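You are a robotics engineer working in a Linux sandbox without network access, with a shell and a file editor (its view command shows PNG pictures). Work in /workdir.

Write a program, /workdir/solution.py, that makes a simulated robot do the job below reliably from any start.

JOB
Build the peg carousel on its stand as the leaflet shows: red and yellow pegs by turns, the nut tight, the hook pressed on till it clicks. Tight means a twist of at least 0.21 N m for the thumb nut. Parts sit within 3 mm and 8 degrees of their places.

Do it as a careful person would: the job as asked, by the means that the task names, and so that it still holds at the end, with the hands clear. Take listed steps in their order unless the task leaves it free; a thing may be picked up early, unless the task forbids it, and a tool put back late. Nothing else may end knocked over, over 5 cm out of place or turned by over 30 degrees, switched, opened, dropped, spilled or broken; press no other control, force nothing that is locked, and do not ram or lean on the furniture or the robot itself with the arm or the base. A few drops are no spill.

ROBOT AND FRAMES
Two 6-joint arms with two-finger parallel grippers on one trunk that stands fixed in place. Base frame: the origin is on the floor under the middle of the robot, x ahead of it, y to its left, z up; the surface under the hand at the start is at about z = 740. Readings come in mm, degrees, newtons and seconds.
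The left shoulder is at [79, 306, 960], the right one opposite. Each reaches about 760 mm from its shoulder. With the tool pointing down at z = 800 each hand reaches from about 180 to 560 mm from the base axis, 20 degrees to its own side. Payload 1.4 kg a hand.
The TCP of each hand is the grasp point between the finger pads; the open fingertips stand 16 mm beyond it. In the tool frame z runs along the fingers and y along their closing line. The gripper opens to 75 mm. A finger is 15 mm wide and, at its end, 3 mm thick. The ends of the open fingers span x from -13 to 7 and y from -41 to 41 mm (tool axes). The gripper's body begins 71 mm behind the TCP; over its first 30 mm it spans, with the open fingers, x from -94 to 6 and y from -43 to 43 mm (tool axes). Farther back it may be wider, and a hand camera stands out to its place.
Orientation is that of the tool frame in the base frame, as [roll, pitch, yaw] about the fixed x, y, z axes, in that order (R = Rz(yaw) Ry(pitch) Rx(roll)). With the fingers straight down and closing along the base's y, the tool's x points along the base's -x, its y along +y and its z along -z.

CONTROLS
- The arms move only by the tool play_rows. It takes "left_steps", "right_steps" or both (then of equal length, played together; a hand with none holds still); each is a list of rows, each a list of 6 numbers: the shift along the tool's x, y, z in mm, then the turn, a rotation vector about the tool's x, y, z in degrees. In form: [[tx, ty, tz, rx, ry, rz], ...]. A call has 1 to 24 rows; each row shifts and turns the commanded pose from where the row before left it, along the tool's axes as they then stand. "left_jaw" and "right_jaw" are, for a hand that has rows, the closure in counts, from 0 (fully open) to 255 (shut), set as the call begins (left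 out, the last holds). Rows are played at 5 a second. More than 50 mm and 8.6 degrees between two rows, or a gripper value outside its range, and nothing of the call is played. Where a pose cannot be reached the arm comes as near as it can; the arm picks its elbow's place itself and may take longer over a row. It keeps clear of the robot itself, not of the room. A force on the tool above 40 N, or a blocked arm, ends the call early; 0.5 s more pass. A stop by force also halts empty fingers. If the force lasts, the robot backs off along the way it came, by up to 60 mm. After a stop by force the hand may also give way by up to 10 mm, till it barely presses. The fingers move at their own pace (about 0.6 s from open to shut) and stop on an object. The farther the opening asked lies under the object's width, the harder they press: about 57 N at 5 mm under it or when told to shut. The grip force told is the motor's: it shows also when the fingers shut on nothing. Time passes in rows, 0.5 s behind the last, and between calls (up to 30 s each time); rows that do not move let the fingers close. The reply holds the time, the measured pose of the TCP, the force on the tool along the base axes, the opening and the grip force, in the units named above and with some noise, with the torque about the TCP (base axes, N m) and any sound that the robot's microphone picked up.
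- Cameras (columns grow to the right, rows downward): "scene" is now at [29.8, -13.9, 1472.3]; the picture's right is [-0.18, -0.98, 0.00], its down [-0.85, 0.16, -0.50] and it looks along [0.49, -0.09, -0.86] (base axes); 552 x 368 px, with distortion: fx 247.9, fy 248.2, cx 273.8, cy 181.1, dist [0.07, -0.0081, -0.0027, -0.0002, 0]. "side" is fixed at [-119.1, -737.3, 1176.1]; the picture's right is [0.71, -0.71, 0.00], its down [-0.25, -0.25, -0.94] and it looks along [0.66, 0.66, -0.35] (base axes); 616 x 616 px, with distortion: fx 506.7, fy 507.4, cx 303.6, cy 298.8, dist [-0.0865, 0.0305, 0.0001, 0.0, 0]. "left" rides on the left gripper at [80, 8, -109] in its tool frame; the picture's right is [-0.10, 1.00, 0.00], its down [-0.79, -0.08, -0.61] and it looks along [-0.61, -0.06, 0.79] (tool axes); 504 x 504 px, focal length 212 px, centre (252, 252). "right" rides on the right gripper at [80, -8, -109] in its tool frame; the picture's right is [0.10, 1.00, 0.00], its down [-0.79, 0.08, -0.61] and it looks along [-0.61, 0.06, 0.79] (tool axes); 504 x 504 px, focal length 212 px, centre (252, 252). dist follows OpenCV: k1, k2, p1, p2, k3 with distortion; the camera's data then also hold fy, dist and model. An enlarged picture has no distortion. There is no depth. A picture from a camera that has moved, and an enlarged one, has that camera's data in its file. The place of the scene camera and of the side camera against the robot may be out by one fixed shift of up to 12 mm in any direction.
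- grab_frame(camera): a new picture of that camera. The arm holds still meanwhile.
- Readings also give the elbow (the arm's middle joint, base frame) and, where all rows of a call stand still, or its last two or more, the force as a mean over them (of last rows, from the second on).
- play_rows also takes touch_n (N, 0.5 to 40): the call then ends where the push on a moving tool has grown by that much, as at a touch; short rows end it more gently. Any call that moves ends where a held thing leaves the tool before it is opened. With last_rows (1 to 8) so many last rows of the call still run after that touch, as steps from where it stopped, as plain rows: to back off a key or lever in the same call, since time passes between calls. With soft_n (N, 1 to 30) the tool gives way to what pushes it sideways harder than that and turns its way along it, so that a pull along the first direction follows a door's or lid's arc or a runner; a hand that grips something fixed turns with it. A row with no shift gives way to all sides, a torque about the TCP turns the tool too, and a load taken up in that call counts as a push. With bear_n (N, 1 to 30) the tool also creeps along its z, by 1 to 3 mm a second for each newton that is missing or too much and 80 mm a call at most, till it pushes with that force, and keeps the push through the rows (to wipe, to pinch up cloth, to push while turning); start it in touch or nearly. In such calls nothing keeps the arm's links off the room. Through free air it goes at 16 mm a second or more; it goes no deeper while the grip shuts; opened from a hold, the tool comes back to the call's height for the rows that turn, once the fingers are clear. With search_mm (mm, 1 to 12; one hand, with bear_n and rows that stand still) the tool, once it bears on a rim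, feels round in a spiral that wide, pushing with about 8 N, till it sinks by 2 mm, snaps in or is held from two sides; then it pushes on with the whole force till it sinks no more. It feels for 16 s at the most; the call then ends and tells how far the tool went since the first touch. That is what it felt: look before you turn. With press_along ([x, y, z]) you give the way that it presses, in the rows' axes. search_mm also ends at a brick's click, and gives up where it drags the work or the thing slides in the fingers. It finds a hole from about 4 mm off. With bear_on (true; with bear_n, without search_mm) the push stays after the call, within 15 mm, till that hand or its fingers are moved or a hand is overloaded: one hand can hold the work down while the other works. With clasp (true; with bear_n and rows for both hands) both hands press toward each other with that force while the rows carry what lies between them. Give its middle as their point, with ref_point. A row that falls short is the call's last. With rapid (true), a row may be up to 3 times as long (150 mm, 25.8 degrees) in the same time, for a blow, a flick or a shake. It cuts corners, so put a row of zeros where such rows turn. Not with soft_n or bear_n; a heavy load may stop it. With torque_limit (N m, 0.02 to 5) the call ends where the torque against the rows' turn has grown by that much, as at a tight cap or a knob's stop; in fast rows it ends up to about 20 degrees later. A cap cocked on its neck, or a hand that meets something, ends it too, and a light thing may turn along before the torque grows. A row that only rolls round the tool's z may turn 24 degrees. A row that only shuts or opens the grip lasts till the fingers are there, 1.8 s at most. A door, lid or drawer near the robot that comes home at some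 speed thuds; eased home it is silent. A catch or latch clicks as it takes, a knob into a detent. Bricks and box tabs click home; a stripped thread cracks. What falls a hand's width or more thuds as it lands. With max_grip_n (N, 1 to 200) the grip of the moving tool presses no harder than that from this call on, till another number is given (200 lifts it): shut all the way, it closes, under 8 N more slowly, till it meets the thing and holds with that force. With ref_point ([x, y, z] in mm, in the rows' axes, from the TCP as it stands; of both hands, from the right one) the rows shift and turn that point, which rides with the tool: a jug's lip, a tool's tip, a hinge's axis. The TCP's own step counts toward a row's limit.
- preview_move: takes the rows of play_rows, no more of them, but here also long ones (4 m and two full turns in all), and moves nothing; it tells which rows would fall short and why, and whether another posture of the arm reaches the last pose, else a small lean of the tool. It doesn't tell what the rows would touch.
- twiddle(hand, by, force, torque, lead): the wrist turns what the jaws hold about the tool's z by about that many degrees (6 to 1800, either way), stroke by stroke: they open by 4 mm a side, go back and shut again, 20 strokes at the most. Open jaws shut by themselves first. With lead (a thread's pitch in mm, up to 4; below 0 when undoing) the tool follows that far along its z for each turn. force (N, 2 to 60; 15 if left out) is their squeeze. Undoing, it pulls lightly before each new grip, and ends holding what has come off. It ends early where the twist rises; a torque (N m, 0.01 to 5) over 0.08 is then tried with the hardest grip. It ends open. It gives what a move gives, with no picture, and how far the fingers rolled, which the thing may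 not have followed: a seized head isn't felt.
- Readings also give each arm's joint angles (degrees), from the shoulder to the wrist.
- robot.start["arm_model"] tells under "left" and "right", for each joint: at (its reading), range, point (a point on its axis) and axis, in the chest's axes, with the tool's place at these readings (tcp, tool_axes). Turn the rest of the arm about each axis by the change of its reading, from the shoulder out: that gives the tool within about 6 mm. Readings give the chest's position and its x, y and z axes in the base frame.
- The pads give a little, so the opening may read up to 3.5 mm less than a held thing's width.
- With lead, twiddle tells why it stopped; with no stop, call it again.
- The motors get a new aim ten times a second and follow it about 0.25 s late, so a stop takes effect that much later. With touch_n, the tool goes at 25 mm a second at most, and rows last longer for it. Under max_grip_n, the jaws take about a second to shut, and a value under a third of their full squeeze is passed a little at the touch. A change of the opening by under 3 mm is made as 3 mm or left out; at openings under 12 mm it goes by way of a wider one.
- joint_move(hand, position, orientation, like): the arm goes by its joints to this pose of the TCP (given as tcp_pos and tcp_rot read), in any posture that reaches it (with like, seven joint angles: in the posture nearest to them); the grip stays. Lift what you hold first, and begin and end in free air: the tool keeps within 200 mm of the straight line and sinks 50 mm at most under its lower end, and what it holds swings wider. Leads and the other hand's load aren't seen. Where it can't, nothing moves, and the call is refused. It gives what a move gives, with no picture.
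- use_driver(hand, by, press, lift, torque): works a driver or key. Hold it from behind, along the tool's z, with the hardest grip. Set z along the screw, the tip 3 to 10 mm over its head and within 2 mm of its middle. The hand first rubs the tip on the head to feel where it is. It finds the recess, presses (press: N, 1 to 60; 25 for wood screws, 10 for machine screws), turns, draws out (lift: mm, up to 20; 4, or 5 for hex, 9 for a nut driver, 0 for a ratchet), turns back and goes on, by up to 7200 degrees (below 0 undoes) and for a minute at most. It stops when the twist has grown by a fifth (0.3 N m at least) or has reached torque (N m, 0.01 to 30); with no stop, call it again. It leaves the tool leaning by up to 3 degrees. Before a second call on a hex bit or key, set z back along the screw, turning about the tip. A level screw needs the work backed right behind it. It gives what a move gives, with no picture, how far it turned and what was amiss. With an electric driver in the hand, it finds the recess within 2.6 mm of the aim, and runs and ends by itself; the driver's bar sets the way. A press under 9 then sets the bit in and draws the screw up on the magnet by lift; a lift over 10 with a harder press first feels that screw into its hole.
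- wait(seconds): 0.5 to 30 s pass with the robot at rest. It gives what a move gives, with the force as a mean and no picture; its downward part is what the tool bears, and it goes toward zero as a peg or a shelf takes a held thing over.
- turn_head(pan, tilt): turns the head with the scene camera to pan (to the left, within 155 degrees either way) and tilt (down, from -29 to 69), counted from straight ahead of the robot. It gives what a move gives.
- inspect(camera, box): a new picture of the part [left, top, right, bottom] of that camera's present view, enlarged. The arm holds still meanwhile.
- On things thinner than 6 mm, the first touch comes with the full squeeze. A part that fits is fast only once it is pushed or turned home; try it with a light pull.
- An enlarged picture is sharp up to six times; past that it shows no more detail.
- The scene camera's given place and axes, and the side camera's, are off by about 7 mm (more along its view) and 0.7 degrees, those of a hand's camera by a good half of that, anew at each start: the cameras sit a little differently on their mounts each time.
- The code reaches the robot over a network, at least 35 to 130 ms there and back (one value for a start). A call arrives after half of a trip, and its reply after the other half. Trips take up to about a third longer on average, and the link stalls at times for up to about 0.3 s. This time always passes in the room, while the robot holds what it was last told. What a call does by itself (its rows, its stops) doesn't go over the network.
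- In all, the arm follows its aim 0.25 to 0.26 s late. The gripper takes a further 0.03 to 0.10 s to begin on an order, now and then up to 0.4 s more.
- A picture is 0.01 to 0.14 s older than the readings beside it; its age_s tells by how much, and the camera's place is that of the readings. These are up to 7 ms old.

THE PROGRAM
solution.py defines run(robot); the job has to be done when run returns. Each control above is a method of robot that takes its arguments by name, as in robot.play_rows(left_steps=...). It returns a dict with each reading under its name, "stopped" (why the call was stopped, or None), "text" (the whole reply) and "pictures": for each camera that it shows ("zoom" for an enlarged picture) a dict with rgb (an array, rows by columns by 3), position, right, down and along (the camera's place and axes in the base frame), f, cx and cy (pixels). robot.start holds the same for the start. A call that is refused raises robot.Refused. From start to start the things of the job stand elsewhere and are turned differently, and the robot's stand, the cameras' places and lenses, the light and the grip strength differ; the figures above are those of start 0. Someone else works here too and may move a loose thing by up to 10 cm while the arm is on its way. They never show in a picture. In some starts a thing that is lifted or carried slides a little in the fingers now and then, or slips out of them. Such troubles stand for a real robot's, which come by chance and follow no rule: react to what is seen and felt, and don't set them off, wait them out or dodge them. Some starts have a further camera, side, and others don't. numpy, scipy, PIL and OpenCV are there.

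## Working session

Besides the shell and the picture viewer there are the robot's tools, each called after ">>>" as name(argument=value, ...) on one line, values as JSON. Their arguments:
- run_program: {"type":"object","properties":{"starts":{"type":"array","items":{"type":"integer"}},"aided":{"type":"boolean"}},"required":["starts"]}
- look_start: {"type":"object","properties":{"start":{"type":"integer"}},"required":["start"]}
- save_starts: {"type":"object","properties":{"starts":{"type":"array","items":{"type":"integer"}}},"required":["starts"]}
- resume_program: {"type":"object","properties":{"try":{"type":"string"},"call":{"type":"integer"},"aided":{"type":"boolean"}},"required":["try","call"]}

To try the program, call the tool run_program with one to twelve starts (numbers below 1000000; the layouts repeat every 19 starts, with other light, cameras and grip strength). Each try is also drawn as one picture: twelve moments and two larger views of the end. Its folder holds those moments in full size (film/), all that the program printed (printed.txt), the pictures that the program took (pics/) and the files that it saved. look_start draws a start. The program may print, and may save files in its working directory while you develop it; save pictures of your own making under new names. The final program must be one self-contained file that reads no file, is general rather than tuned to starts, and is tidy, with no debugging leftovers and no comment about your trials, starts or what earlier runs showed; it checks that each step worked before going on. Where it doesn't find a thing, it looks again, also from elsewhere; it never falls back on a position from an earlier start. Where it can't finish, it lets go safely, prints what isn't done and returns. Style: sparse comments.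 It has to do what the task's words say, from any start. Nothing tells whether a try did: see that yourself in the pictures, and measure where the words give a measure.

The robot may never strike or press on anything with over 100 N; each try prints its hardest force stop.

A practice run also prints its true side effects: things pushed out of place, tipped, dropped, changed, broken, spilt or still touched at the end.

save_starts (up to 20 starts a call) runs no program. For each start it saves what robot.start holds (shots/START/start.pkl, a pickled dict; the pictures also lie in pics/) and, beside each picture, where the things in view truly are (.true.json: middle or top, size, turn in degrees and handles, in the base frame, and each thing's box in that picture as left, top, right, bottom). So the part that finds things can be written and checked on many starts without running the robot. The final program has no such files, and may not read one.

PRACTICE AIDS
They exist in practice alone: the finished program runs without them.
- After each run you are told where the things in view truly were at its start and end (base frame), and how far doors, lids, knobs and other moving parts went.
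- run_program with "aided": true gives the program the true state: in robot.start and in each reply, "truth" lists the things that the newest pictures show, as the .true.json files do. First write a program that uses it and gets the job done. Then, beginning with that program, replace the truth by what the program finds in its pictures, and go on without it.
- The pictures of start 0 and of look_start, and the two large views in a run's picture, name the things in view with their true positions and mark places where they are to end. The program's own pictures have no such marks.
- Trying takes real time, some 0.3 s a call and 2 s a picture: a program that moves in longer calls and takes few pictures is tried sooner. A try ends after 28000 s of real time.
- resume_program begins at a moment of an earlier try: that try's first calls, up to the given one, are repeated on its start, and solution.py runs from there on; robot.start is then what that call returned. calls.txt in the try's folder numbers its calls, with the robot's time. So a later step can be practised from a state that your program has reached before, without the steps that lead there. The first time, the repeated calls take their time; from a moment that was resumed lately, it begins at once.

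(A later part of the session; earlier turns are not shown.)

```bash
cd /workdir; cat src/i_see.py
```

```text
# ---------------------------------------------------------------- looking and moving

PARK = {hand: np.array([side * 95, -10, 105, 80, 0, 0.0]) for hand, side in zip(HANDS, (1, -1))}
LIFTS = [np.zeros(6)] + [a * np.array(v) for a in (5, 10, 16, 24, 34) for v in ((0, -1, 0, 0.6, 0, 0), (0, -1.9, 1.5, 0.4, 0, 0))]
# A hand that watches looks past its fingertips.
GAZE = rot(EX, 15) @ EZ
POSTS = np.array([rot(EZ, yaw) @ rot(EY, -tilt) @ DOWN @ rot(EZ, roll) for yaw in range(0, 360, 15)
                  for tilt in range(15, 76, 15) for roll in range(-90, 91, 45)])


def ease(s):
    s = np.clip(s, 0, 1)
    return s * s * (3 - 2 * s)


def round_about(points, margin):
    return (np.reshape(points, (-1, 1, 3)) + block(*[(-margin, margin)] * 3)).reshape(-1, 3)


class Worker:
    """Surveys the table, looks with the hands and moves them about."""

    def __init__(self, robot):
        self.rig = Rig(robot)
        self.arms = self.rig.arms
        self.world = self.planner = self.scene = None
        self.frame = np.array(robot.start['pictures']['scene']['rgb'].shape[1::-1])
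        self.rng = np.random.default_rng(1)

    def other(self, arm):
        return self.arms[OTHER[arm.hand]]

    def begin(self):
        for hand, arm in self.arms.items():
            arm.follow(np.linspace(arm.q, PARK[hand], 17)[1:])
        for pan, tilt in ((0, 57), (20, 52), (-20, 52), (0, 45), (0, 65)):
            self.rig.call('turn_head', pan=pan, tilt=tilt)
            wide = self.rig.picture('scene', [0, 0, *self.frame])
            kit = find_kit(wide, 749.0)
            if kit is not None:
                break
        else:
            raise Trouble('the stand was not found')
        self.rig.kit = kit
        self.scene = View(wide, inv(kit) @ camera_pose(wide))
        white_balance(self.scene)
        self.survey()
        for arm in self.arms.values():
            self.calibrate(arm)

    def scene_view(self):
        """An enlarged picture of the whole work area from the head."""
        wide = self.rig.picture('scene', [0, 0, *self.frame])
        uv = View(wide, self.scene.T).pixel(block(WORK_X, WORK_Y, (TABLE_Z, 80)))
        low, high, tile = np.maximum(uv.min(0), 0), np.minimum(uv.max(0), self.frame), np.array([120, 80])
        counts = np.ceil((high - low - tile) / (tile - 15)).astype(int) + 1
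        corners = [np.linspace(a, b, n).astype(int) for a, b, n in zip(low, high - tile, counts)]
        tiles = [self.rig.picture('scene', [x, y, x + tile[0], y + tile[1]]) for x in corners[0] for y in corners[1]]
        view = View(mosaic(wide, tiles), self.scene.T, self.scene.gains)
        white_balance(view)
        others = self.world.bodies()[2:] if self.world else []
        fit_camera(view, [(STAND, STILL)], others, inv(view.T)[:3, 3], [(view.T, spread(8, 1))], [10, 6, 3, 2, 2])
        self.scene = view
        return view

    def survey(self):
        """Park the hands, check what is built and find all loose parts."""
        for arm in self.arms.values():
            self.park(arm)
        view = self.scene_view()
        clutter, hidden = find_clutter(view)
        if self.world is None:
            self.world = World(self.rig.kit, clutter)
            self.planner = Planner(self.arms, self.world)
        world = self.world
        others = [b for b in world.built() if b[0] is not HUB]
        T, _, support = fit_body([view], HUB, world.hub, [(STILL, spread([1.5, 1.5, 0.05], [0.05, 0.05, 4]))], [8, 4, 2], others)
        note('hub', to_vec(T), support)  #DBG
        if support[0] > 0.4:
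            world.move_hub(T)
        doubtful = [p for p in world.parts if p.place and not self.shows(view, p)]
        before, world.parts = [p for p in world.parts if not p.place], [p for p in world.parts if p.place]
        self.find_loose(view, hidden, before)
        if doubtful:
            for part in doubtful:
                self.check(part)
            before += [p for p in doubtful if not p.place]
            world.parts = [p for p in world.parts if p.place]
            self.find_loose(view, hidden, before)
        note('survey', [(p.kind, p.centre.round().tolist(), len(p.rivals)) for p in world.parts if not p.place], view=view, bodies=world.bodies())  #DBG

    def find_loose(self, view, hidden, before):
        world, hidden = self.world, hidden | ~area_mask(view, WORK_X, WORK_Y, (TABLE_Z, 40))
        for kind, count in COUNTS.items():
            old = [p for p in before if p.kind == kind]
            found = find_parts(view, kind, count - sum(p.kind == kind for p in world.parts), world.bodies(), hidden, [p.lay for p in old])
            for part in found:
                part.moves = max((p.moves for p in old if np.linalg.norm(apply(p.lay, p.shape.centre) - part.centre) < 25), default=0)
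            world.parts += found

    def shows(self, view, part):
        """Whether the head sees a part in its place."""
        T, _, support = fit_body([view], part.shape, part.T, [(part.T, spread(1.5, 3))], [5, 2.5], self.world.bodies(part))
        off = np.linalg.norm(view.pixel(apply(T, part.shape.corners)) - view.pixel(apply(part.T, part.shape.corners)), axis=1).max()
        note('shows', part.place, '%.1f px' % off, support)  #DBG
        return support[0] > 0.45 and off < 5

    def check(self, part):
        """Look at a built part with both hands."""
        eyes, across = [], ORIGIN
        for arm in self.arms.values():
            if self.watch(arm, apply(part.T, SKINS[part.shape][::20]), self.world.bodies(part), across):
                eyes.append(arm)
                across = part.centre - (arm.tool() @ arm.mount)[:3, 3]
        self.sits(part, eyes)
        for arm in eyes:
            self.park(arm)

    def sits(self, part, eyes):
        """Whether a part sits in its place, as some hands see it. If not, it counts as loose again."""
        views = self.anchored(eyes, part.place, apply(part.T, part.shape.corners), [part.body], part)
        support, T, _ = self.locate(views, part.shape, part.T, doubt_of([1.5, 1.5, 2.5], 3), lambda _: self.world.bodies(part))
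        off = offset_from(T, part.T, part.shape.centre)
        if part.kind not in ('arm', *PEGS):
            off[5] = 0
        note('sits', part.place, '%.2f' % support, off, views=views, bodies=[(part.shape, T)])  #DBG
        play = 1.4 if part.kind in (*PEGS, 'hook', 'nut') else 1.0
        if support > 0.4 and np.linalg.norm(off[:3]) < 2.0 * play and np.linalg.norm(off[3:]) < 5 * play:
            return True
        part.place, part.fast = None, False
        if support > 0.4:
            part.T = part.lay = T
        return False

    def socket(self, place):
        """The part that takes a peg, or None."""
        return next((p for p in self.world.parts if place and place[0] in PEGS and p.place == ('arm', place[1])), None)

    def anchored(self, eyes, place, points, hiding, *without):
        """Enlarged views of some points and of what bears a place, with their cameras put right against that."""
        world, base = self.world, self.socket(place)
        if not place:
            return [self.zoom(arm, round_about(points, 10)) for arm in eyes]
        if base:
            shape, T, doubt = base.shape, base.T, doubt_of([0.7, 1.0, 0.4], [0.4, 0.4, 1.0], base.T)
        else:
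            shape, T, doubt = HUB, world.hub, doubt_of([0.8, 0.8, 0.1], [0.1, 0.1, 2.0])
        views = [self.zoom(arm, round_about(np.r_[points, apply(T, shape.corners)], 6)) for arm in eyes]
        hiding = hiding + [b for b in world.bodies(base, *without) if b[0] is not HUB or base]
        support, X, fits = self.locate(views, shape, T, doubt, lambda _: hiding, 1.3)
        note('anchor', '%.2f' % support, offset_from(X, T, shape.centre), *[('%.2f %.1f' % f[1:], offset_from(f[0], X, shape.centre)[:3]) for f in fits])  #DBG
        if support > 0.4:
            for view, (seen, met, shown) in zip(views, fits):
                if met > 0.42 and shown > 0.3:
                    view.T = X @ inv(seen) @ view.T
            if base:
                base.T = X
            else:
                world.move_hub(X)
        return views

    def locate(self, views, shape, T, doubt, hiding, error=0.25):
        """The pose near T that suits all views best. Returns its edge support, the pose and each view's own fit."""
        views, best = [view.shaded(shape.solids[0].colour) for view in views], (-NEVER, 0.0, T, [])
        for attempt in range(14 * bool(views)):
            jolt = self.rng.multivariate_normal(np.zeros(6), doubt) * (attempt >= len(views)) * (1 + attempt / 10)
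            first = attempt % len(views)
            X, fits = fuse(views[first:] + views[:first], shape, T, doubt * (1 + 2 * jolt.any()),
                           nudged(T, jolt, apply(T, shape.centre)), hiding, error)
            fits, off = [fits[view] for view in views], offset_from(X, T, shape.centre)
            support, shown = np.array([fit[1:] for fit in fits]).T
            worth = shown @ (support - 0.4) - 0.004 * off @ np.linalg.solve(doubt, off)
            if worth > best[0] + 0.02:
                best = (worth, shown @ support / max(shown.sum(), 0.5), X, fits)
                weakest = support[shown > 0.3].min(initial=1)
            if weakest > 0.75 - attempt / 60:
                break
        return best[1:]

    def refit(self, part, views, info):
        """Fit a part's pose anew, if the views show it well enough."""
        px = window(views[-1], part.centre, 1)[2]
        T, _, support = fit_body(views, part.shape, part.T, [(part.T, info)],
                                 np.clip(np.array([4, 2, 1]) * px, 2.5, 20), self.world.bodies(part))
        note('refit', part.kind, support, offset_from(T, part.T, part.shape.centre), view=views[-1], bodies=[(part.shape, T)])  #DBG
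        if support[0] > 0.4:
            part.T = T
        return support[0] > 0.4

    # ---- hand cameras

    def hand_view(self, arm, box=None):
        other = self.other(arm)
        return View(self.rig.picture(arm.hand, box), arm.tool() @ arm.mount, arm.gains, gripper_bodies(inv(arm.mount), arm.width),
                    gripper_bodies(other.tool(), other.width) + [(CAMERA, other.tool())])

    def zoom(self, arm, points):
        """An enlarged picture of some points."""
        f, middle, full = arm.lens
        C = apply(inv(arm.tool() @ arm.mount), points)
        uv = np.clip(f * C[:, :2] / np.maximum(C[:, 2:], 1) + middle, 0, full)
        size = int(np.clip(np.ptp(uv, axis=0).max() + 8, full / 5, full))
        corner = np.clip((uv.min(0) + uv.max(0) - size) / 2, 0, full - size).astype(int)
        return self.hand_view(arm, [*corner, *(corner + size)])

    def look(self, arm):
        """A wide picture from a hand. The stand in it tells where the hand truly is."""
        kit, world = self.rig.kit, self.world
        covariance = arm.cal.expect(arm.q, kit)
        view = self.hand_view(arm)
        arm.gains = white_balance(view)
        expected, sigma, tcp = view.T, np.sqrt(np.diag(covariance)), inv(arm.mount)[:3, 3]
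        doubt = view.f * (np.linalg.norm(sigma[:3]) / 200 + np.radians(np.linalg.norm(sigma[3:])))
        reaches = [r for r in (22, 14, 9) if r < 2 * doubt] + [6, 4, 2.5]
        other, blind, best = self.other(arm), view.blind, (0.0, 0.0, None, None)
        hiding = [p.body for p in world.loose()] + ([(other.held.shape, other.load())] if other.held else [])
        view.blind = blind + ([(arm.held.shape, inv(arm.grip @ arm.mount))] if arm.held else [])
        for attempt in range(14 if doubt > 12 else 5):
            if attempt == 1:
                covariance = arm.cal.expect(arm.q, kit, 2.0)
            jolt = self.rng.multivariate_normal(np.zeros(6), covariance) * (attempt > 1) * (1 + 0.05 * attempt)
            view.T = nudged(expected, jolt, arm.tool()[:3, 3])
            info, support, count = fit_camera(view, world.built(), hiding, tcp, [(expected, np.linalg.inv(covariance))],
                                              reaches if attempt == 0 else [16, 10, 6, 4, 2.5])
            off = offset_from(view.T, expected, tcp)
            worth = support - 0.003 * max(off @ np.linalg.solve(covariance, off) - 12, 0)
            if count > 40 and worth > best[0] - 0.02 * (attempt == 1):
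                best = (worth, support, view.T, info)
            if best[0] > 0.68 or (count < 30 and doubt < 12):
                break
        view.located = best[0] > 0.5
        if view.located:
            arm.cal.learn(arm.q, kit, best[2] @ inv(arm.mount), best[3])
        view.T, view.blind = arm.tool() @ arm.mount, blind
        note('look', arm.hand, 'sup %.2f %.2f n %d tries %d doubt %.0f' % (best[0], best[1], count, attempt, doubt), offset_from(view.T, expected, tcp), view=view, bodies=world.bodies())  #DBG
        return view

    def fit_mount(self, arm):
        """Find the camera's place on the hand from the fingers in its picture."""
        view = self.hand_view(arm, [162, 162, 342, 342])
        view.T, view.blind, view.others = arm.mount, [], []
        grey = view.image.mean(2)
        view.maps[DARK] = ramp(grey, *(np.percentile(grey, [60, 8]) @ [[0.7, 0.3], [0.3, 0.7]])).astype(np.float32)
        fingers = gripper_bodies(STILL, arm.width)[1:]
        _, support, _ = fit_camera(view, fingers, [], ORIGIN, [(arm.mount, spread([2.5, 2.5, 5], 0.3, arm.mount))], [32, 24, 14, 8, 4, 3])
        note('mount', arm.hand, to_vec(inv(arm.mount) @ view.T), '%.2f' % support, view=view, bodies=fingers)  #DBG
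        if support > 0.7:
            arm.mount = view.T
        return support > 0.7

    def outlook(self, arm, spot, distance, tilt, roll=0.0):
        """The joints at which a hand's camera looks at a spot, or None."""
        way = spot - apply(inv(self.rig.kit), ARM_BASE[arm.hand])
        R = rot(EZ, np.degrees(np.arctan2(way[1], way[0]))) @ rot(EY, -tilt) @ DOWN @ rot(EZ, roll)
        q, margin = arm.joints(pose(R, spot - R @ arm.mount[:3, 2] * distance))
        return q if margin > 3 and self.room(arm, q[None])[0] > 14 else None

    def calibrate(self, arm):
        side = 1 if arm.hand == 'left' else -1
        if arm.width < 74:
            arm.jaw(75)
        for x, y, tilt in ((-70, 510, -5), (-120, 500, -15), (20, 520, 0), (-70, 560, 10), (190, 250, 5)):
            q = self.outlook(arm, np.array([x, side * y, TABLE_Z]), 190, tilt)
            if q is not None:
                self.travel(arm, q)
                if self.fit_mount(arm):
                    break
        located = 0
        for y, distance, tilt, roll in ((40, 230, 5, 0), (130, 190, 25, 60), (130, 190, 10, -60), (0, 170, 30, 0), (200, 200, 0, 0), (0, 260, 15, 0)):
            q = self.outlook(arm, np.array([-30, side * y, 40]), distance, tilt, roll)
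            if q is not None and located < 3:
                self.travel(arm, q)
                located += self.look(arm).located
        if not located:
            raise Trouble(f'the {arm.hand} camera does not find the stand')
        self.park(arm)

    def watch(self, arm, points, hiding, across):
        """Bring a free hand to where it sees some points from the side, crosswise to a way. Returns whether it could."""
        rays = POSTS @ arm.mount[:3, :3] @ GAZE
        n = np.repeat(np.flatnonzero((rays[:, 2] < -0.22) & (rays[:, 2] > -0.75)), 3)
        rays, distance = rays[n], np.resize([280.0, 360, 450], len(n))
        eyes = points.mean(0) - rays * distance[:, None]
        q, margin = arm.joints(pose(POSTS[n], eyes - POSTS[n] @ arm.mount[:3, 3]))
        cost = (distance / 250 + 8 * (rays[:, 2] + 0.42) ** 2 + 2.5 * (unit(rays * [1, 1, 0]) @ unit(across * [1, 1, 0])) ** 2
                + np.exp(-np.maximum(margin, 0) / 10) + np.abs(q - arm.q).max(1) / 200)
        links = link_points(arm.hand, q)[:, 2:]
        fine = (margin > 6) & ((links[..., 0] > 230) | (np.abs(links[..., 1]) > 280)).all(1)
        order = [n for n in np.argsort(cost) if fine[n]][:250]
        other, best = self.other(arm), (NEVER, None)
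        hiding = hiding + gripper_bodies(other.tool(), other.width) + [(CAMERA, other.tool())]
        for n in np.array(order)[self.room(arm, q[order]) > 19][:70] if order else ():
            if cost[n] < best[0]:
                hidden = [shape.hides(apply(inv(T), points), apply(inv(T), eyes[n]), 0) for shape, T in hiding]
                hidden += [solid.hides(points, eyes[n]) for solid in self.world.clutter]
                best = min(best, (cost[n] + 5 * np.any(hidden, 0).mean(), n))
        if best[1] is None:
            return False
        note('watch', arm.hand, '%.1f %.1f' % (best[0], cost[best[1]]), rays[best[1]], distance[best[1]], unit(across))  #DBG
        self.travel(arm, q[best[1]])
        self.look(arm)
        return True

    # ---- free motion

    def room(self, arm, path):
        """The room that a hand and its load have at joint positions."""
        T, cloud, other = arm.tool(path), self.world.cloud(), self.other(arm)
        cloud = np.r_[cloud, gripper_cloud(other.tool(), other.width)]
        if other.held:
            cloud = np.r_[cloud, cloud_of([(other.held.shape, other.load())], 2.0)]
        apart = np.linalg.norm(link_points(arm.hand, path)[:, :, None] - link_points(other.hand, other.q), axis=-1).min((1, 2))
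        room = [gripper_room(T, arm.width, cloud), floor_room(T, arm.width), self.world.wrist_room(arm.hand, path), (apart - 120) / 2]
        if arm.held:
            X = T @ inv(arm.grip)
            P = apply(X, arm.held.shape.corners)
            room += [part_room(arm.held.kind, X, cloud), (P[..., 2] - floor_height(P)).min(1)]
        return np.min(room, 0)

    def way(self, arm, start, goal):
        """The joint path with the least lift that has room, and by how much it falls short of that."""
        s = np.linspace(0, 1, 160)[:, None]
        best = (NEVER, None)
        for lift in LIFTS:
            along = ease((s - 0.12) / 0.76) if lift.any() else s
            path = start + (goal - start) * along + lift * ease(np.minimum(s, 1 - s) / 0.3)
            path = np.clip(path, np.minimum(LOW, np.minimum(start, goal)), np.maximum(HIGH, np.maximum(start, goal)))
            T = fk(arm.hand, path)
            step = to_vec(inv(T[:-1]) @ T[1:])
            length = np.r_[0, np.cumsum(np.maximum(np.linalg.norm(step[:, :3], axis=1), 5.5 * np.linalg.norm(step[:, 3:], axis=1)))]

            def at(distances):
                return np.array([np.interp(distances, length, joint) for joint in path.T]).T

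            d = np.linspace(0, length[-1], int(length[-1] / 12) + 2)
            room = self.room(arm, at(d))
            short = (np.minimum(14, np.minimum(room[0] + 0.2 * d, room[-1] + 0.2 * d[::-1]) - 1.5) - room).max()
            if short < best[0]:
                count = int(length[-1] / 30) + 3
                u = np.arange(1, count + 1) / count
                best = (short, at(length[-1] * (0.45 * u + 0.55 * ease(u))))
            if short <= 0:
                break
        return best

    def travel(self, arm, goal):
        if np.abs(goal - arm.q).max() < 0.3:
            return
        if (goal < LOW - 3).any() or (goal > HIGH + 3).any():
            raise Trouble('a pose is out of reach')
        short, path = self.way(arm, arm.q, goal)
        for middle in ((0.0, 95.0, 60.0), (-20.0, 110.0, 60.0), (10.0, 60.0, 70.0)) if short > 0 else ():
            via = np.r_[(arm.q[0] + goal[0]) / 2, middle, 0, (arm.q[5] + goal[5]) / 2]
            first, second = self.way(arm, arm.q, via), self.way(arm, via, goal)
            if short > 0 and max(first[0], second[0]) < short and self.room(arm, via[None])[0] > 14:
                short, path = max(first[0], second[0]), np.r_[first[1], second[1]]
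        note('travel', arm.hand, len(path), '%.1f' % short, goal.round())  #DBG
        if short > 9:
            raise Trouble('no free way')
        path = np.r_[[arm.q], path, path[-1:]]
        try:
            arm.follow(path[1:])
        except Trouble:
            reached = max(np.abs(path - arm.q).sum(1).argmin(), 1)
            arm.follow(path[max(reached - 2, 0):reached][::-1])
            raise

    def park(self, arm):
        if np.abs(arm.q - PARK[arm.hand]).max() > 4:
            self.travel(arm, PARK[arm.hand])
```

```bash
cd /workdir; cat src/j_skill.py src/k_fasten.py
```

```text
# ---------------------------------------------------------------- taking parts up and putting them down

GRIP_FORCE, DRAG_FORCE = 40, 4.0


def centred(grip, planned):
    """A grip as the closing fingers leave it: square to them and in their middle."""
    R = swing(grip[:3, 1], planned[:3, 1]) @ grip[:3, :3]
    return pose(R, grip[:3, 3] + planned[:3, 1] * (planned[:3, 1] @ (planned[:3, 3] - grip[:3, 3])))


def squared(grip):
    """The two grips that may come of closing on an arm's bar across its corners, with their grades."""
    middle, closing = SHAPES['arm'].solids[0].centre, grip[:3, 1]
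    return [(turned(grip, swing(closing, axis * np.sign(axis @ closing)), middle), grade)
            for axis, grade in ((EY, SURE), (EZ, INTERIM))]


class Handler(Worker):
    """Takes parts up, passes them on, slides them and puts them down."""

    @contextlib.contextmanager
    def trying(self, arm, T):
        """Plans shun a tool pose at which a step ends in trouble."""
        try:
            yield
        except Trouble:
            self.planner.failed[arm.hand].append(T)
            raise

    def examine(self, arm, part):
        """Look closely at a loose part."""
        self.look(arm)
        view = self.zoom(arm, round_about(apply(part.T, part.shape.corners), 14))
        others, colour = self.world.bodies(part), COLOURS[part.kind]
        alike = [(shape, T) for shape, T in others if (shape.colour == colour).any()]
        ignored = sum(silhouette(view, *body) for body in alike + [(shape, view.T @ T) for shape, T in view.blind]) > 0
        weight, shaded = evidence(view, colour, ignored), view.shaded(colour)
        fits = [judged(shaded, part.kind, weight, part.T, others, 1.0 - 0.05 * n, n == 0) for n in range(2)]
        fits += [judged(shaded, part.kind, weight, T, others, 0.9) for T in part.rivals]
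        if max(fits, key=lambda fit: fit[0])[2] < 0.78:
            sight = unit(part.centre - self.scene.T[:3, 3])
            fits += [judged(shaded, part.kind, weight, shifted(part.T, way * far), others, 0.85)
                     for way in (sight, *part.T[:3, :3].T) if way is sight or abs(way[2]) < 0.7 for far in (-18, -8, 8, 18)]
        _, mean, support, T = max(fits, key=lambda fit: fit[0])
        note('examine', part.kind, 'mean %.2f sup %.2f' % (mean, support), np.argmax([f[0] for f in fits]), offset_from(T, part.T, part.shape.centre), view=view, bodies=[(part.shape, T)])  #DBG
        if mean < 0.2 or support < 0.48:
            raise Trouble(f'a {part.kind} is not where it was')
        part.T = part.lay = nearest_twin(part.kind, T, part.T)
        part.rivals = []

    def between_fingers(self, arm, part):
        """Whether a part still lies as it did, now that the open fingers stand round it."""
        view = self.hand_view(arm, [132, 132, 372, 372]).shaded(COLOURS[part.kind])
        others = self.world.bodies(part)
        shown, whole = (visible_edges(view, part.shape, part.T, hiding, 9999)[1].sum() for hiding in (others, ()))
        return shown < max(0.5 * whole, 12) or self.refit(part, [view], spread(1.5, 2))

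    def approach(self, arm, T, opening):
        """Bring a hand to where it looks at a tool pose, with the other hand out of the way."""
        self.park(self.other(arm))
        if abs(arm.width - opening) > 5:
            arm.jaw(opening)
        self.travel(arm, arm.joints(backed(T, LOOK_BACK))[0])

    def close_on(self, arm, T, grasps, g, opening):
        """Shut the fingers on a part that is at pose T."""
        arm.jaw(0, GRIP_FORCE)
        note('grip', 'width %.1f of %.1f' % (arm.width, grasps.width[g]), offset_from(arm.tool(), T @ grasps.T[g], ORIGIN))  #DBG
        if not -4.5 - 3 * (grasps.grade[g] == ROUGH) < arm.width - grasps.width[g] < 4 or arm.width < 3:
            arm.jaw(opening)
            arm.line(backed(arm.tool(), LOOK_BACK))
            raise Trouble('the fingers missed a part')
        arm.grip, arm.grade = centred(inv(T) @ arm.tool(), grasps.T[g]), grasps.grade[g]

    def pick(self, part, leg):
        """Take a part up. Returns False if it lies otherwise than the plan had it."""
        arm, grasps, cloud = self.arms[leg.hand], GRASPS[part.kind], self.world.cloud(part)
        grasp, width = grasps.T[leg.g], grasps.width[[leg.g]]
        planned = part.T @ grasp
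        with self.trying(arm, planned):
            self.approach(arm, planned, min(width[0] + 34, 75))
            self.examine(arm, part)
            T = part.T @ grasp
            T = shifted(T, EZ * np.clip(0.8 - floor_room(T[None], width + OPENINGS[0])[0], 0, 2.0))
            far, turn = gap(planned, T)
            (cost,), (opening,) = self.planner.access(T[None], width, cloud)
            lift, = self.planner.lifts(part, T[None], width, cloud)
            if far > 8 or turn > 12 or cost == NEVER or not lift.any() or arm.joints(T)[1] < 0:
                note('replan', '%.1f %.1f' % (far, turn), cost, lift)  #DBG
                self.planner.failed[arm.hand].append(planned)
                return False
            arm.jaw(opening)
            arm.line(backed(T, 30), step=8)
            arm.line(T, step=5)
            off = arm.settle(T, near=(1.0, 1.0, 0.8), lean=1.2, tries=6)
            note('at', '%.1f' % off, offset_from(arm.tool(), T, ORIGIN), arm.force)  #DBG
            if off > 3.2 or not self.between_fingers(arm, part):
                arm.line(backed(arm.tool(), LOOK_BACK), step=8)
                raise Trouble(f'the fingers do not get round a {part.kind}')
            self.close_on(arm, part.T, grasps, leg.g, opening)
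            arm.held, part.T = part, None
            part.moves += 1
            arm.line(shifted(arm.tool(), lift), step=5)
            self.see_held(arm, [self.zoom(arm, round_about(apply(arm.load(), part.shape.corners), 10))])
            part.lay = shifted(arm.load(), -lift)
        return True

    def see_held(self, arm, views):
        """Find how the part sits in the fingers. Returns whether it was seen."""
        part, tool = arm.held, arm.tool()
        if arm.width < 3:
            raise Trouble(f'a {part.kind} slipped out')
        doubt = doubt_of([2.5, 1.2, 2.5], [1.5, 5, 1.5], tool)
        if part.kind == 'hook':
            spin = np.r_[ORIGIN, 8 * arm.load()[:3, 2]]
            doubt += np.outer(spin, spin)
        grips = squared(arm.grip) if arm.grade == ROUGH else [(arm.grip, arm.grade)]
        fits = [(*self.locate(views, part.shape, tool @ inv(grip), doubt, lambda _: self.world.bodies()), grade) for grip, grade in grips]
        support, T, seen, grade = max(fits, key=lambda fit: fit[0])
        note('held', part.kind, ['%.2f' % f[0] for f in fits], to_vec(inv(tool) @ T @ arm.grip), *['%.2f %.1f' % f[1:] for f in seen], views=views, bodies=[(part.shape, T)])  #DBG
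        if support > 0.4:
            arm.grip, arm.grade = inv(T) @ tool, grade
        return support > 0.4

    def hand_over(self, giver, leg):
        """Pass the held part to the other hand, which is returned."""
        taker, part = self.other(giver), giver.held
        grasps, g = GRASPS[part.kind], leg.detail
        opening = grasps.width[g] + 14
        self.park(taker)
        with self.trying(taker, leg.target @ grasps.T[g]):
            self.travel(giver, giver.joints(leg.target @ giver.grip)[0])
            self.see_held(giver, [self.look(giver)])
            T = giver.load()
            taker.jaw(opening + 20)
            self.travel(taker, taker.joints(backed(T @ grasps.T[g], LOOK_BACK))[0])
            self.look(taker)
            for back, doubt in ((22, doubt_of(3.5, 3)), (0, doubt_of(2, 2))):
                near = self.zoom(taker, round_about(apply(T, part.shape.corners), 10))
                near.others = []
                support, X, _ = self.locate([near], part.shape, T, doubt, lambda X: gripper_bodies(X @ giver.grip, giver.width))
                note('offer', '%.2f' % support, offset_from(X, T, part.shape.centre), view=near, bodies=[(part.shape, X)] + gripper_bodies(X @ giver.grip, giver.width))  #DBG
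                if support < 0.45 or giver.width < 3:
                    taker.line(backed(taker.tool(), 30))
                    raise Trouble('a hand does not see what the other offers')
                T = X
                taker.jaw(opening)
                taker.line(backed(T @ grasps.T[g], back), step=5)
            taker.settle(T @ grasps.T[g], near=(1.2, 1.2, 1.2), lean=1.5, tries=5)
            self.close_on(taker, T, grasps, g, opening)
        giver.jaw(giver.width + 12)
        giver.held, taker.held, part.passed = None, part, True
        giver.line(backed(giver.tool(), LOOK_BACK), step=7)
        self.park(giver)
        self.see_held(taker, [self.zoom(taker, round_about(apply(taker.load(), part.shape.corners), 10))])
        return taker

    def release(self, arm, T, place=None):
        part = arm.held
        arm.jaw(arm.width + 9)
        part.T, part.lay, part.place, part.passed, arm.held = T, T, place, False, None
        arm.line(backed(arm.tool(), LOOK_BACK - 10), step=7)

    def put_down(self, arm, target):
        """Lay the held part on the mat."""
        kind = arm.held.kind
        self.park(self.other(arm))
        with self.trying(arm, target @ arm.grip):
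            self.travel(arm, arm.joints(shifted(target, EZ * 25) @ arm.grip)[0])
            self.see_held(arm, [self.look(arm)])
            T = shifted(target, EZ * 0.5) @ arm.grip
            arm.line(shifted(T, EZ * max(-floor_room(T[None], arm.width + 9)[0], 0)), step=4)
            self.release(arm, target)
        if not steady(kind, target):
            self.survey()

    def slide(self, part, hand, T, shift):
        """Slide a part with the tips of the shut fingers, which first touch it at pose T."""
        arm, touch, pushing = self.arms[hand], inv(part.T) @ T, part.kind != 'cover'
        run_up = -RUN_UP * unit(shift) if pushing else 3 * EZ
        self.planner.failed[hand].append(T)
        self.approach(arm, shifted(T, run_up), 40)
        self.examine(arm, part)
        moved = apply(part.T @ touch, TIP * EZ) - apply(T, TIP * EZ)
        if np.linalg.norm(moved) > (3 if pushing else 7):
            return
        # Between fixed things the fingers keep to their planned line.
        T = shifted(T, (moved @ unit(shift)) * unit(shift) if pushing else moved)
        arm.jaw(0, 10)
        arm.line(backed(shifted(T, run_up), 12), step=7)
        arm.line(shifted(T, run_up), step=4)
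        arm.settle(shifted(T, run_up), TIP * EZ, near=(1.2, 1.2, 0.8), lean=1.5, tries=4)
        along = np.r_[np.zeros(3), np.linspace(0, 1, int(np.linalg.norm(shift) / 4) + 2)]
        path = arm.joints(shifted(np.array([T] * len(along)), along[:, None] * shift))[0]
        arm.follow([q + arm.lead(q, TIP * EZ, -EZ * DRAG_FORCE * min(n / 3, not pushing)) for n, q in enumerate(path)],
                   free=False, touch_n=15)
        note('slid', offset_from(arm.tool(), shifted(T, shift), TIP * EZ), arm.force)  #DBG
        arm.line(shifted(arm.tool(), -3 * unit(shift) if pushing else 6 * EZ), step=3)
        arm.line(backed(arm.tool(), LOOK_BACK), step=7)
        part.T = part.lay = shifted(part.T, shift)
        self.survey()


# ---------------------------------------------------------------- fitting parts

# The point of a part that goes in first, how far it goes in, and how well it has to be aimed.
MATE = {'arm': (0, 0, -10.4), 'red': (0, 0, -50), 'yellow': (0, 0, -50), 'cover': (0, 0, 0), 'nut': (0, 0, 0), 'hook': (0, 0, 0)}
ENTRY = {'arm': 10.4, 'red': 50.2, 'yellow': 50.2, **{kind: STUD_TOP - z for kind, z in STACK.items()}}
SLACK = {'arm': 0.35, 'red': 0.7, 'yellow': 0.7, 'cover': 0.45, 'nut': 0.45, 'hook': 0.4}
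# A part feels for its hole on a line through it: how far out, how high over the rim, and the push outward and up.
SWEEP = np.array([(-2, 2.5, 0, 0), (-2, 1.2, 0, 0), (-2, 0, 0, 0), (-2, -0.8, 0, -1.5), (-2, -0.8, 0.5, -3), (-1.2, -0.8, 1.2, -3.5),
                  (-0.4, -0.8, 1.2, -3.5), (0.4, -0.8, 1.2, -3.5), (1.2, -0.8, 1.2, -3.5), (2, -0.8, 1.2, -3.5)])
DIP = np.array([(0, high, 0, 0) for high in np.linspace(2.5, -7.5, 7)])
# How high over its place a part stays till it is screwed or pressed home.
PROUD = {'nut': 8.7, 'hook': 3.0}
PITCH, TWIST, WRIST_FRICTION = 1.5, 0.29, 0.08


def nut_grip(tilt):
    """A grip that keeps the fingertips above the nut's underside."""
    R = rot(EY, tilt) @ DOWN
    return pose(R, [0, 0, 2.2 + 6 * abs(R[2, 0])] - R @ [1, 0, TIP])


class Fitter(Handler):
    """Fits parts to the carousel, screws the nut down and presses the hook home."""

    def seat(self, place, seat):
        """Where a pose on the ideal carousel lies on the real one. A seat with no place is one in the rack."""
        base = self.socket(place)
        return (base.T @ inv(PLACES['arm'][base.place][0]) if base else self.world.hub if place else STILL) @ seat

    def sight(self, eyes, place, seat):
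        """Look at the part in the last of some hands and at its place. Returns the tool's pose for the part to sit there."""
        arm = eyes[-1]
        part = arm.held
        mouth = apply(self.seat(place, seat), MATE[part.kind]) + EZ * ENTRY[part.kind]
        views = self.anchored(eyes, place, np.r_[apply(arm.load(), part.shape.corners), round_about(mouth, 12)], [(part.shape, arm.load())])
        self.see_held(arm, views)
        return self.seat(place, seat) @ arm.grip

    def hover(self, arm, place, seat):
        """Bring the held part over its place, and the other hand to watch. Returns the hands that see it."""
        part, other, T = arm.held, self.other(arm), self.seat(place, seat)
        self.park(other)
        self.travel(arm, arm.joints(shifted(T, EZ * HOVER[part.kind]) @ arm.grip)[0])
        self.look(arm)
        mouth = apply(T, MATE[part.kind]) + EZ * ENTRY[part.kind]
        points = np.r_[apply(arm.load(), SKINS[part.shape][::30]), round_about(mouth + 8 * EZ, 5)]
        watched = self.watch(other, points, self.world.bodies(), mouth - (arm.tool() @ arm.mount)[:3, 3])
        return [other, arm][not watched:]

    def lower(self, eyes, place, seat, target, drop):
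        """Try the held part in its place, and lower it to the end if it goes in. Returns how high it stays."""
        arm = eyes[-1]
        kind = arm.held.kind
        point = apply(inv(arm.grip), MATE[kind])

        def height(T):
            return offset_from(arm.tool(), T, apply(inv(arm.grip), MATE[kind]))[2]

        steps, axes = DIP if kind in PEGS else SWEEP, np.array([arm.outward(target), EZ])
        path = shifted(np.array([target] * len(steps)), steps[:, :2] @ axes + ENTRY[kind] * EZ)
        arm.line(path[0], step=4)
        left = arm.settle(path[0], point, near=(0.9, SLACK[kind], 1.2), lean=0.8)
        e0 = offset_from(arm.tool(), path[0], point)  #DBG
        arm.follow([q + arm.lead(q, point, push @ axes) for q, push in zip(arm.joints(path[1:])[0], steps[1:, 2:])], free=False)
        e1 = offset_from(arm.tool(), target, point)  #DBG
        target = self.sight(eyes, place, seat)
        note('enter', place, 'left %.1f' % left, 'q2 %.0f' % arm.q[2], axes[0][:2], e0[:3], e1[:3], offset_from(arm.tool(), target, apply(inv(arm.grip), MATE[kind])), arm.force)  #DBG
        if height(target) < ENTRY[kind] - 2.5:
            arm.line(shifted(target, EZ * (drop if kind in PEGS else -2.0)), step=3, free=False)
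            if abs(height(target) - drop) > 2.5:
                target = self.sight(eyes, place, seat)
            note('down', offset_from(arm.tool(), target, apply(inv(arm.grip), MATE[kind])), arm.force)  #DBG
        return height(target)

    def fit(self, arm, place, seat, drop):
        """Put the held part in its place, let go and see that it sits. Returns False if its grip won't do for that."""
        part, planned = arm.held, self.seat(place, seat) @ arm.grip
        with self.trying(arm, planned):
            eyes = self.hover(arm, place, seat)
            for attempt in range(7):
                target = self.sight(eyes, place, seat)
                low = shifted(target, EZ * drop)[None]
                if gripper_room(low, arm.width, self.world.cloud())[0] < 0 or arm.joints(low)[1] < 0 or gap(planned, target)[1] > 25:
                    note('poor grip', gap(planned, target), gripper_room(low, arm.width, self.world.cloud()), arm.joints(low)[1])  #DBG
                    self.planner.failed[arm.hand].append(target)
                    arm.line(shifted(arm.tool(), EZ * 12))
                    return False
                search = SLACK[part.kind] * min(attempt // 2, 2) * (rot(EZ, 137.5 * attempt) @ EX)
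                high = self.lower(eyes, place, seat, shifted(target, search), drop)
                if high < PROUD.get(part.kind, drop) + 4.5:
                    break
                arm.line(shifted(arm.tool(), EZ * (ENTRY[part.kind] + 5 - min(high, ENTRY[part.kind]))), step=2)
            else:
                raise Trouble(f'a {part.kind} does not go in')
            if part.kind == 'hook':
                part.fast = self.press_home(arm)
            self.release(arm, shifted(self.seat(place, seat), EZ * high * (part.kind == 'nut')), place)
            if not self.sits(part, eyes):
                raise Trouble(f'a {part.kind} does not sit')
        return True

    def bear(self, arm, point, forces):
        """Bear down with a point of the tool, with each of some forces in turn."""
        lead = arm.lead(arm.q, point, -EZ)
        arm.play([arm.q + lead * f + np.where(lead > 0, arm.lag[1], arm.lag[0]) * np.minimum(np.abs(lead) * f, 1) for f in forces])

    def press_home(self, arm):
        """Press the held hook down. Returns whether it clicked."""
        point, heard = inv(arm.grip)[:3, 3], self.rig.clicks
        T0 = arm.tool()  #DBG
        with contextlib.suppress(Trouble):
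            for force in range(6, 34, 3):
                self.bear(arm, point, [force - 2, force - 1, force])
                note('press', force, offset_from(arm.tool(), T0, point), arm.force, arm.moment)  #DBG
                if self.rig.clicks > heard:
                    break
            self.bear(arm, point, [force * 0.6, force * 0.3, 0])
        return self.rig.clicks > heard

    def best_stroke(self):
        """The hand and grip that turn the nut farthest in one go, with the first and the last angle."""
        yaws, cloud, best = np.arange(-360.0, 360, 5), self.world.cloud(), (0, None)
        for arm in self.arms.values():
            for tilt in np.arange(-45, 46, 5):
                T = pose(rot(EZ, yaws), apply(self.world.hub, EZ * STACK['nut'])) @ nut_grip(tilt)
                q, margin = arm.joints(T)
                fine = (margin > 5) & (arm.joints(shifted(T, 40 * EZ))[1] > 0) & (self.world.wrist_room(arm.hand, q) > 15)
                if fine.any():
                    fine[fine] = gripper_room(shifted(T[fine], 6 * EZ), 46, cloud) > 3
                    ends = np.flatnonzero(np.diff(np.r_[0, fine, 0])).reshape(-1, 2)
                    for first, last in ends:
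                        worth = min(yaws[last - 1] - yaws[first], 190) - abs(tilt)
                        best = max(best, (worth, (arm, nut_grip(tilt), yaws[last - 1], yaws[first])), key=lambda b: b[0])
        if best[1] is None:
            raise Trouble('no hand can turn the nut')
        return best[1]

    def nut_height(self, arm, nut):
        self.look(arm)
        if not self.refit(nut, [self.zoom(arm, round_about(nut.centre, 20))], spread([1, 1, 3], 1)):
            raise Trouble('the nut is not seen on the stud')
        nut.T = pose(None, nut.T[:3, 3])
        return nut.T[2, 3] - STACK['nut']

    def tighten(self, nut):
        """Run the nut down with a light grip, then twist it tight in small steps."""
        arm, grip, first, last = self.best_stroke()
        note('stroke', arm.hand, to_vec(grip), first, last)  #DBG
        self.park(self.other(arm))

        def at(yaws, sink=0.0):
            return shifted(pose(rot(EZ, yaws), nut.T[:3, 3]) @ grip, np.multiply.outer(-np.asarray(sink), EZ))

        def sweep(a, b):
            return np.linspace(a, b, int(abs(b - a) / 8) + 2)[1:]

        arm.jaw(46)
        self.travel(arm, arm.joints(at(first, -30))[0])
        self.nut_height(arm, nut)
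        arm.line(at(first), step=5)
        force, before = 40, np.inf
        for stroke in range(60):
            gap_left = self.nut_height(arm, nut)
            firm = gap_left < 0.8 or (gap_left < 1.6 and before - gap_left < 0.15)
            before = gap_left
            if arm.settle(at(first), near=(1.0, 1.0, 0.7), lean=1.0) > 2.5:
                raise Trouble('the fingers do not get round the nut')
            e0 = offset_from(arm.tool(), at(first), ORIGIN)  #DBG
            arm.jaw(0, force if firm else 10)
            note('regrip', 'gap %.2f' % gap_left, firm, e0, offset_from(arm.tool(), at(first), ORIGIN), arm.width, arm.squeeze)  #DBG
            if firm:
                twist, end = self.twist(arm, at, first, last)
                if twist >= TWIST:
                    arm.jaw(46)
                    arm.line(shifted(arm.tool(), 30 * EZ), step=6)
                    nut.fast = True
                    return
                force = min(force + 10, 80) if twist > 0.12 else force
            else:
                end = max(last, first - max(gap_left - 0.2, 0.5) / PITCH * 360)
                yaws = sweep(first, end)
                path = arm.joints(at(yaws, (first - yaws) / 360 * PITCH))[0]
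                arm.follow([q + arm.lead(q, ORIGIN, -2.0 * EZ) for q in path], free=False)
                note('turned', first - end, offset_from(arm.tool(), at(end), ORIGIN), arm.force, arm.moment, arm.width)  #DBG
            arm.jaw(46)
            arm.follow(arm.joints(at(sweep(end, first), -1.0))[0])
        raise Trouble('the nut does not get tight')

    def twist(self, arm, at, yaw, last):
        """Turn the gripped nut step by step. Returns the twist that it stood, beyond the wrist's friction, and the angle."""
        felt, most = [0.0, 0.0], 0.0
        while yaw > last + 3 and most < TWIST and most - max(felt[-4:]) < 0.08:
            yaw = max(yaw - (10 if max(felt[-2:]) < 0.1 and len(felt) > 4 else 3.5), last)
            arm.follow([arm.joints(at(yaw))[0]], free=False)
            felt.append(arm.moment[2] - WRIST_FRICTION)
            most = max(most, np.mean(felt[-3:]))
            note('twist', yaw, '%.2f' % felt[-1], offset_from(arm.tool(), at(yaw), ORIGIN), arm.width)  #DBG
        return most, yaw
```

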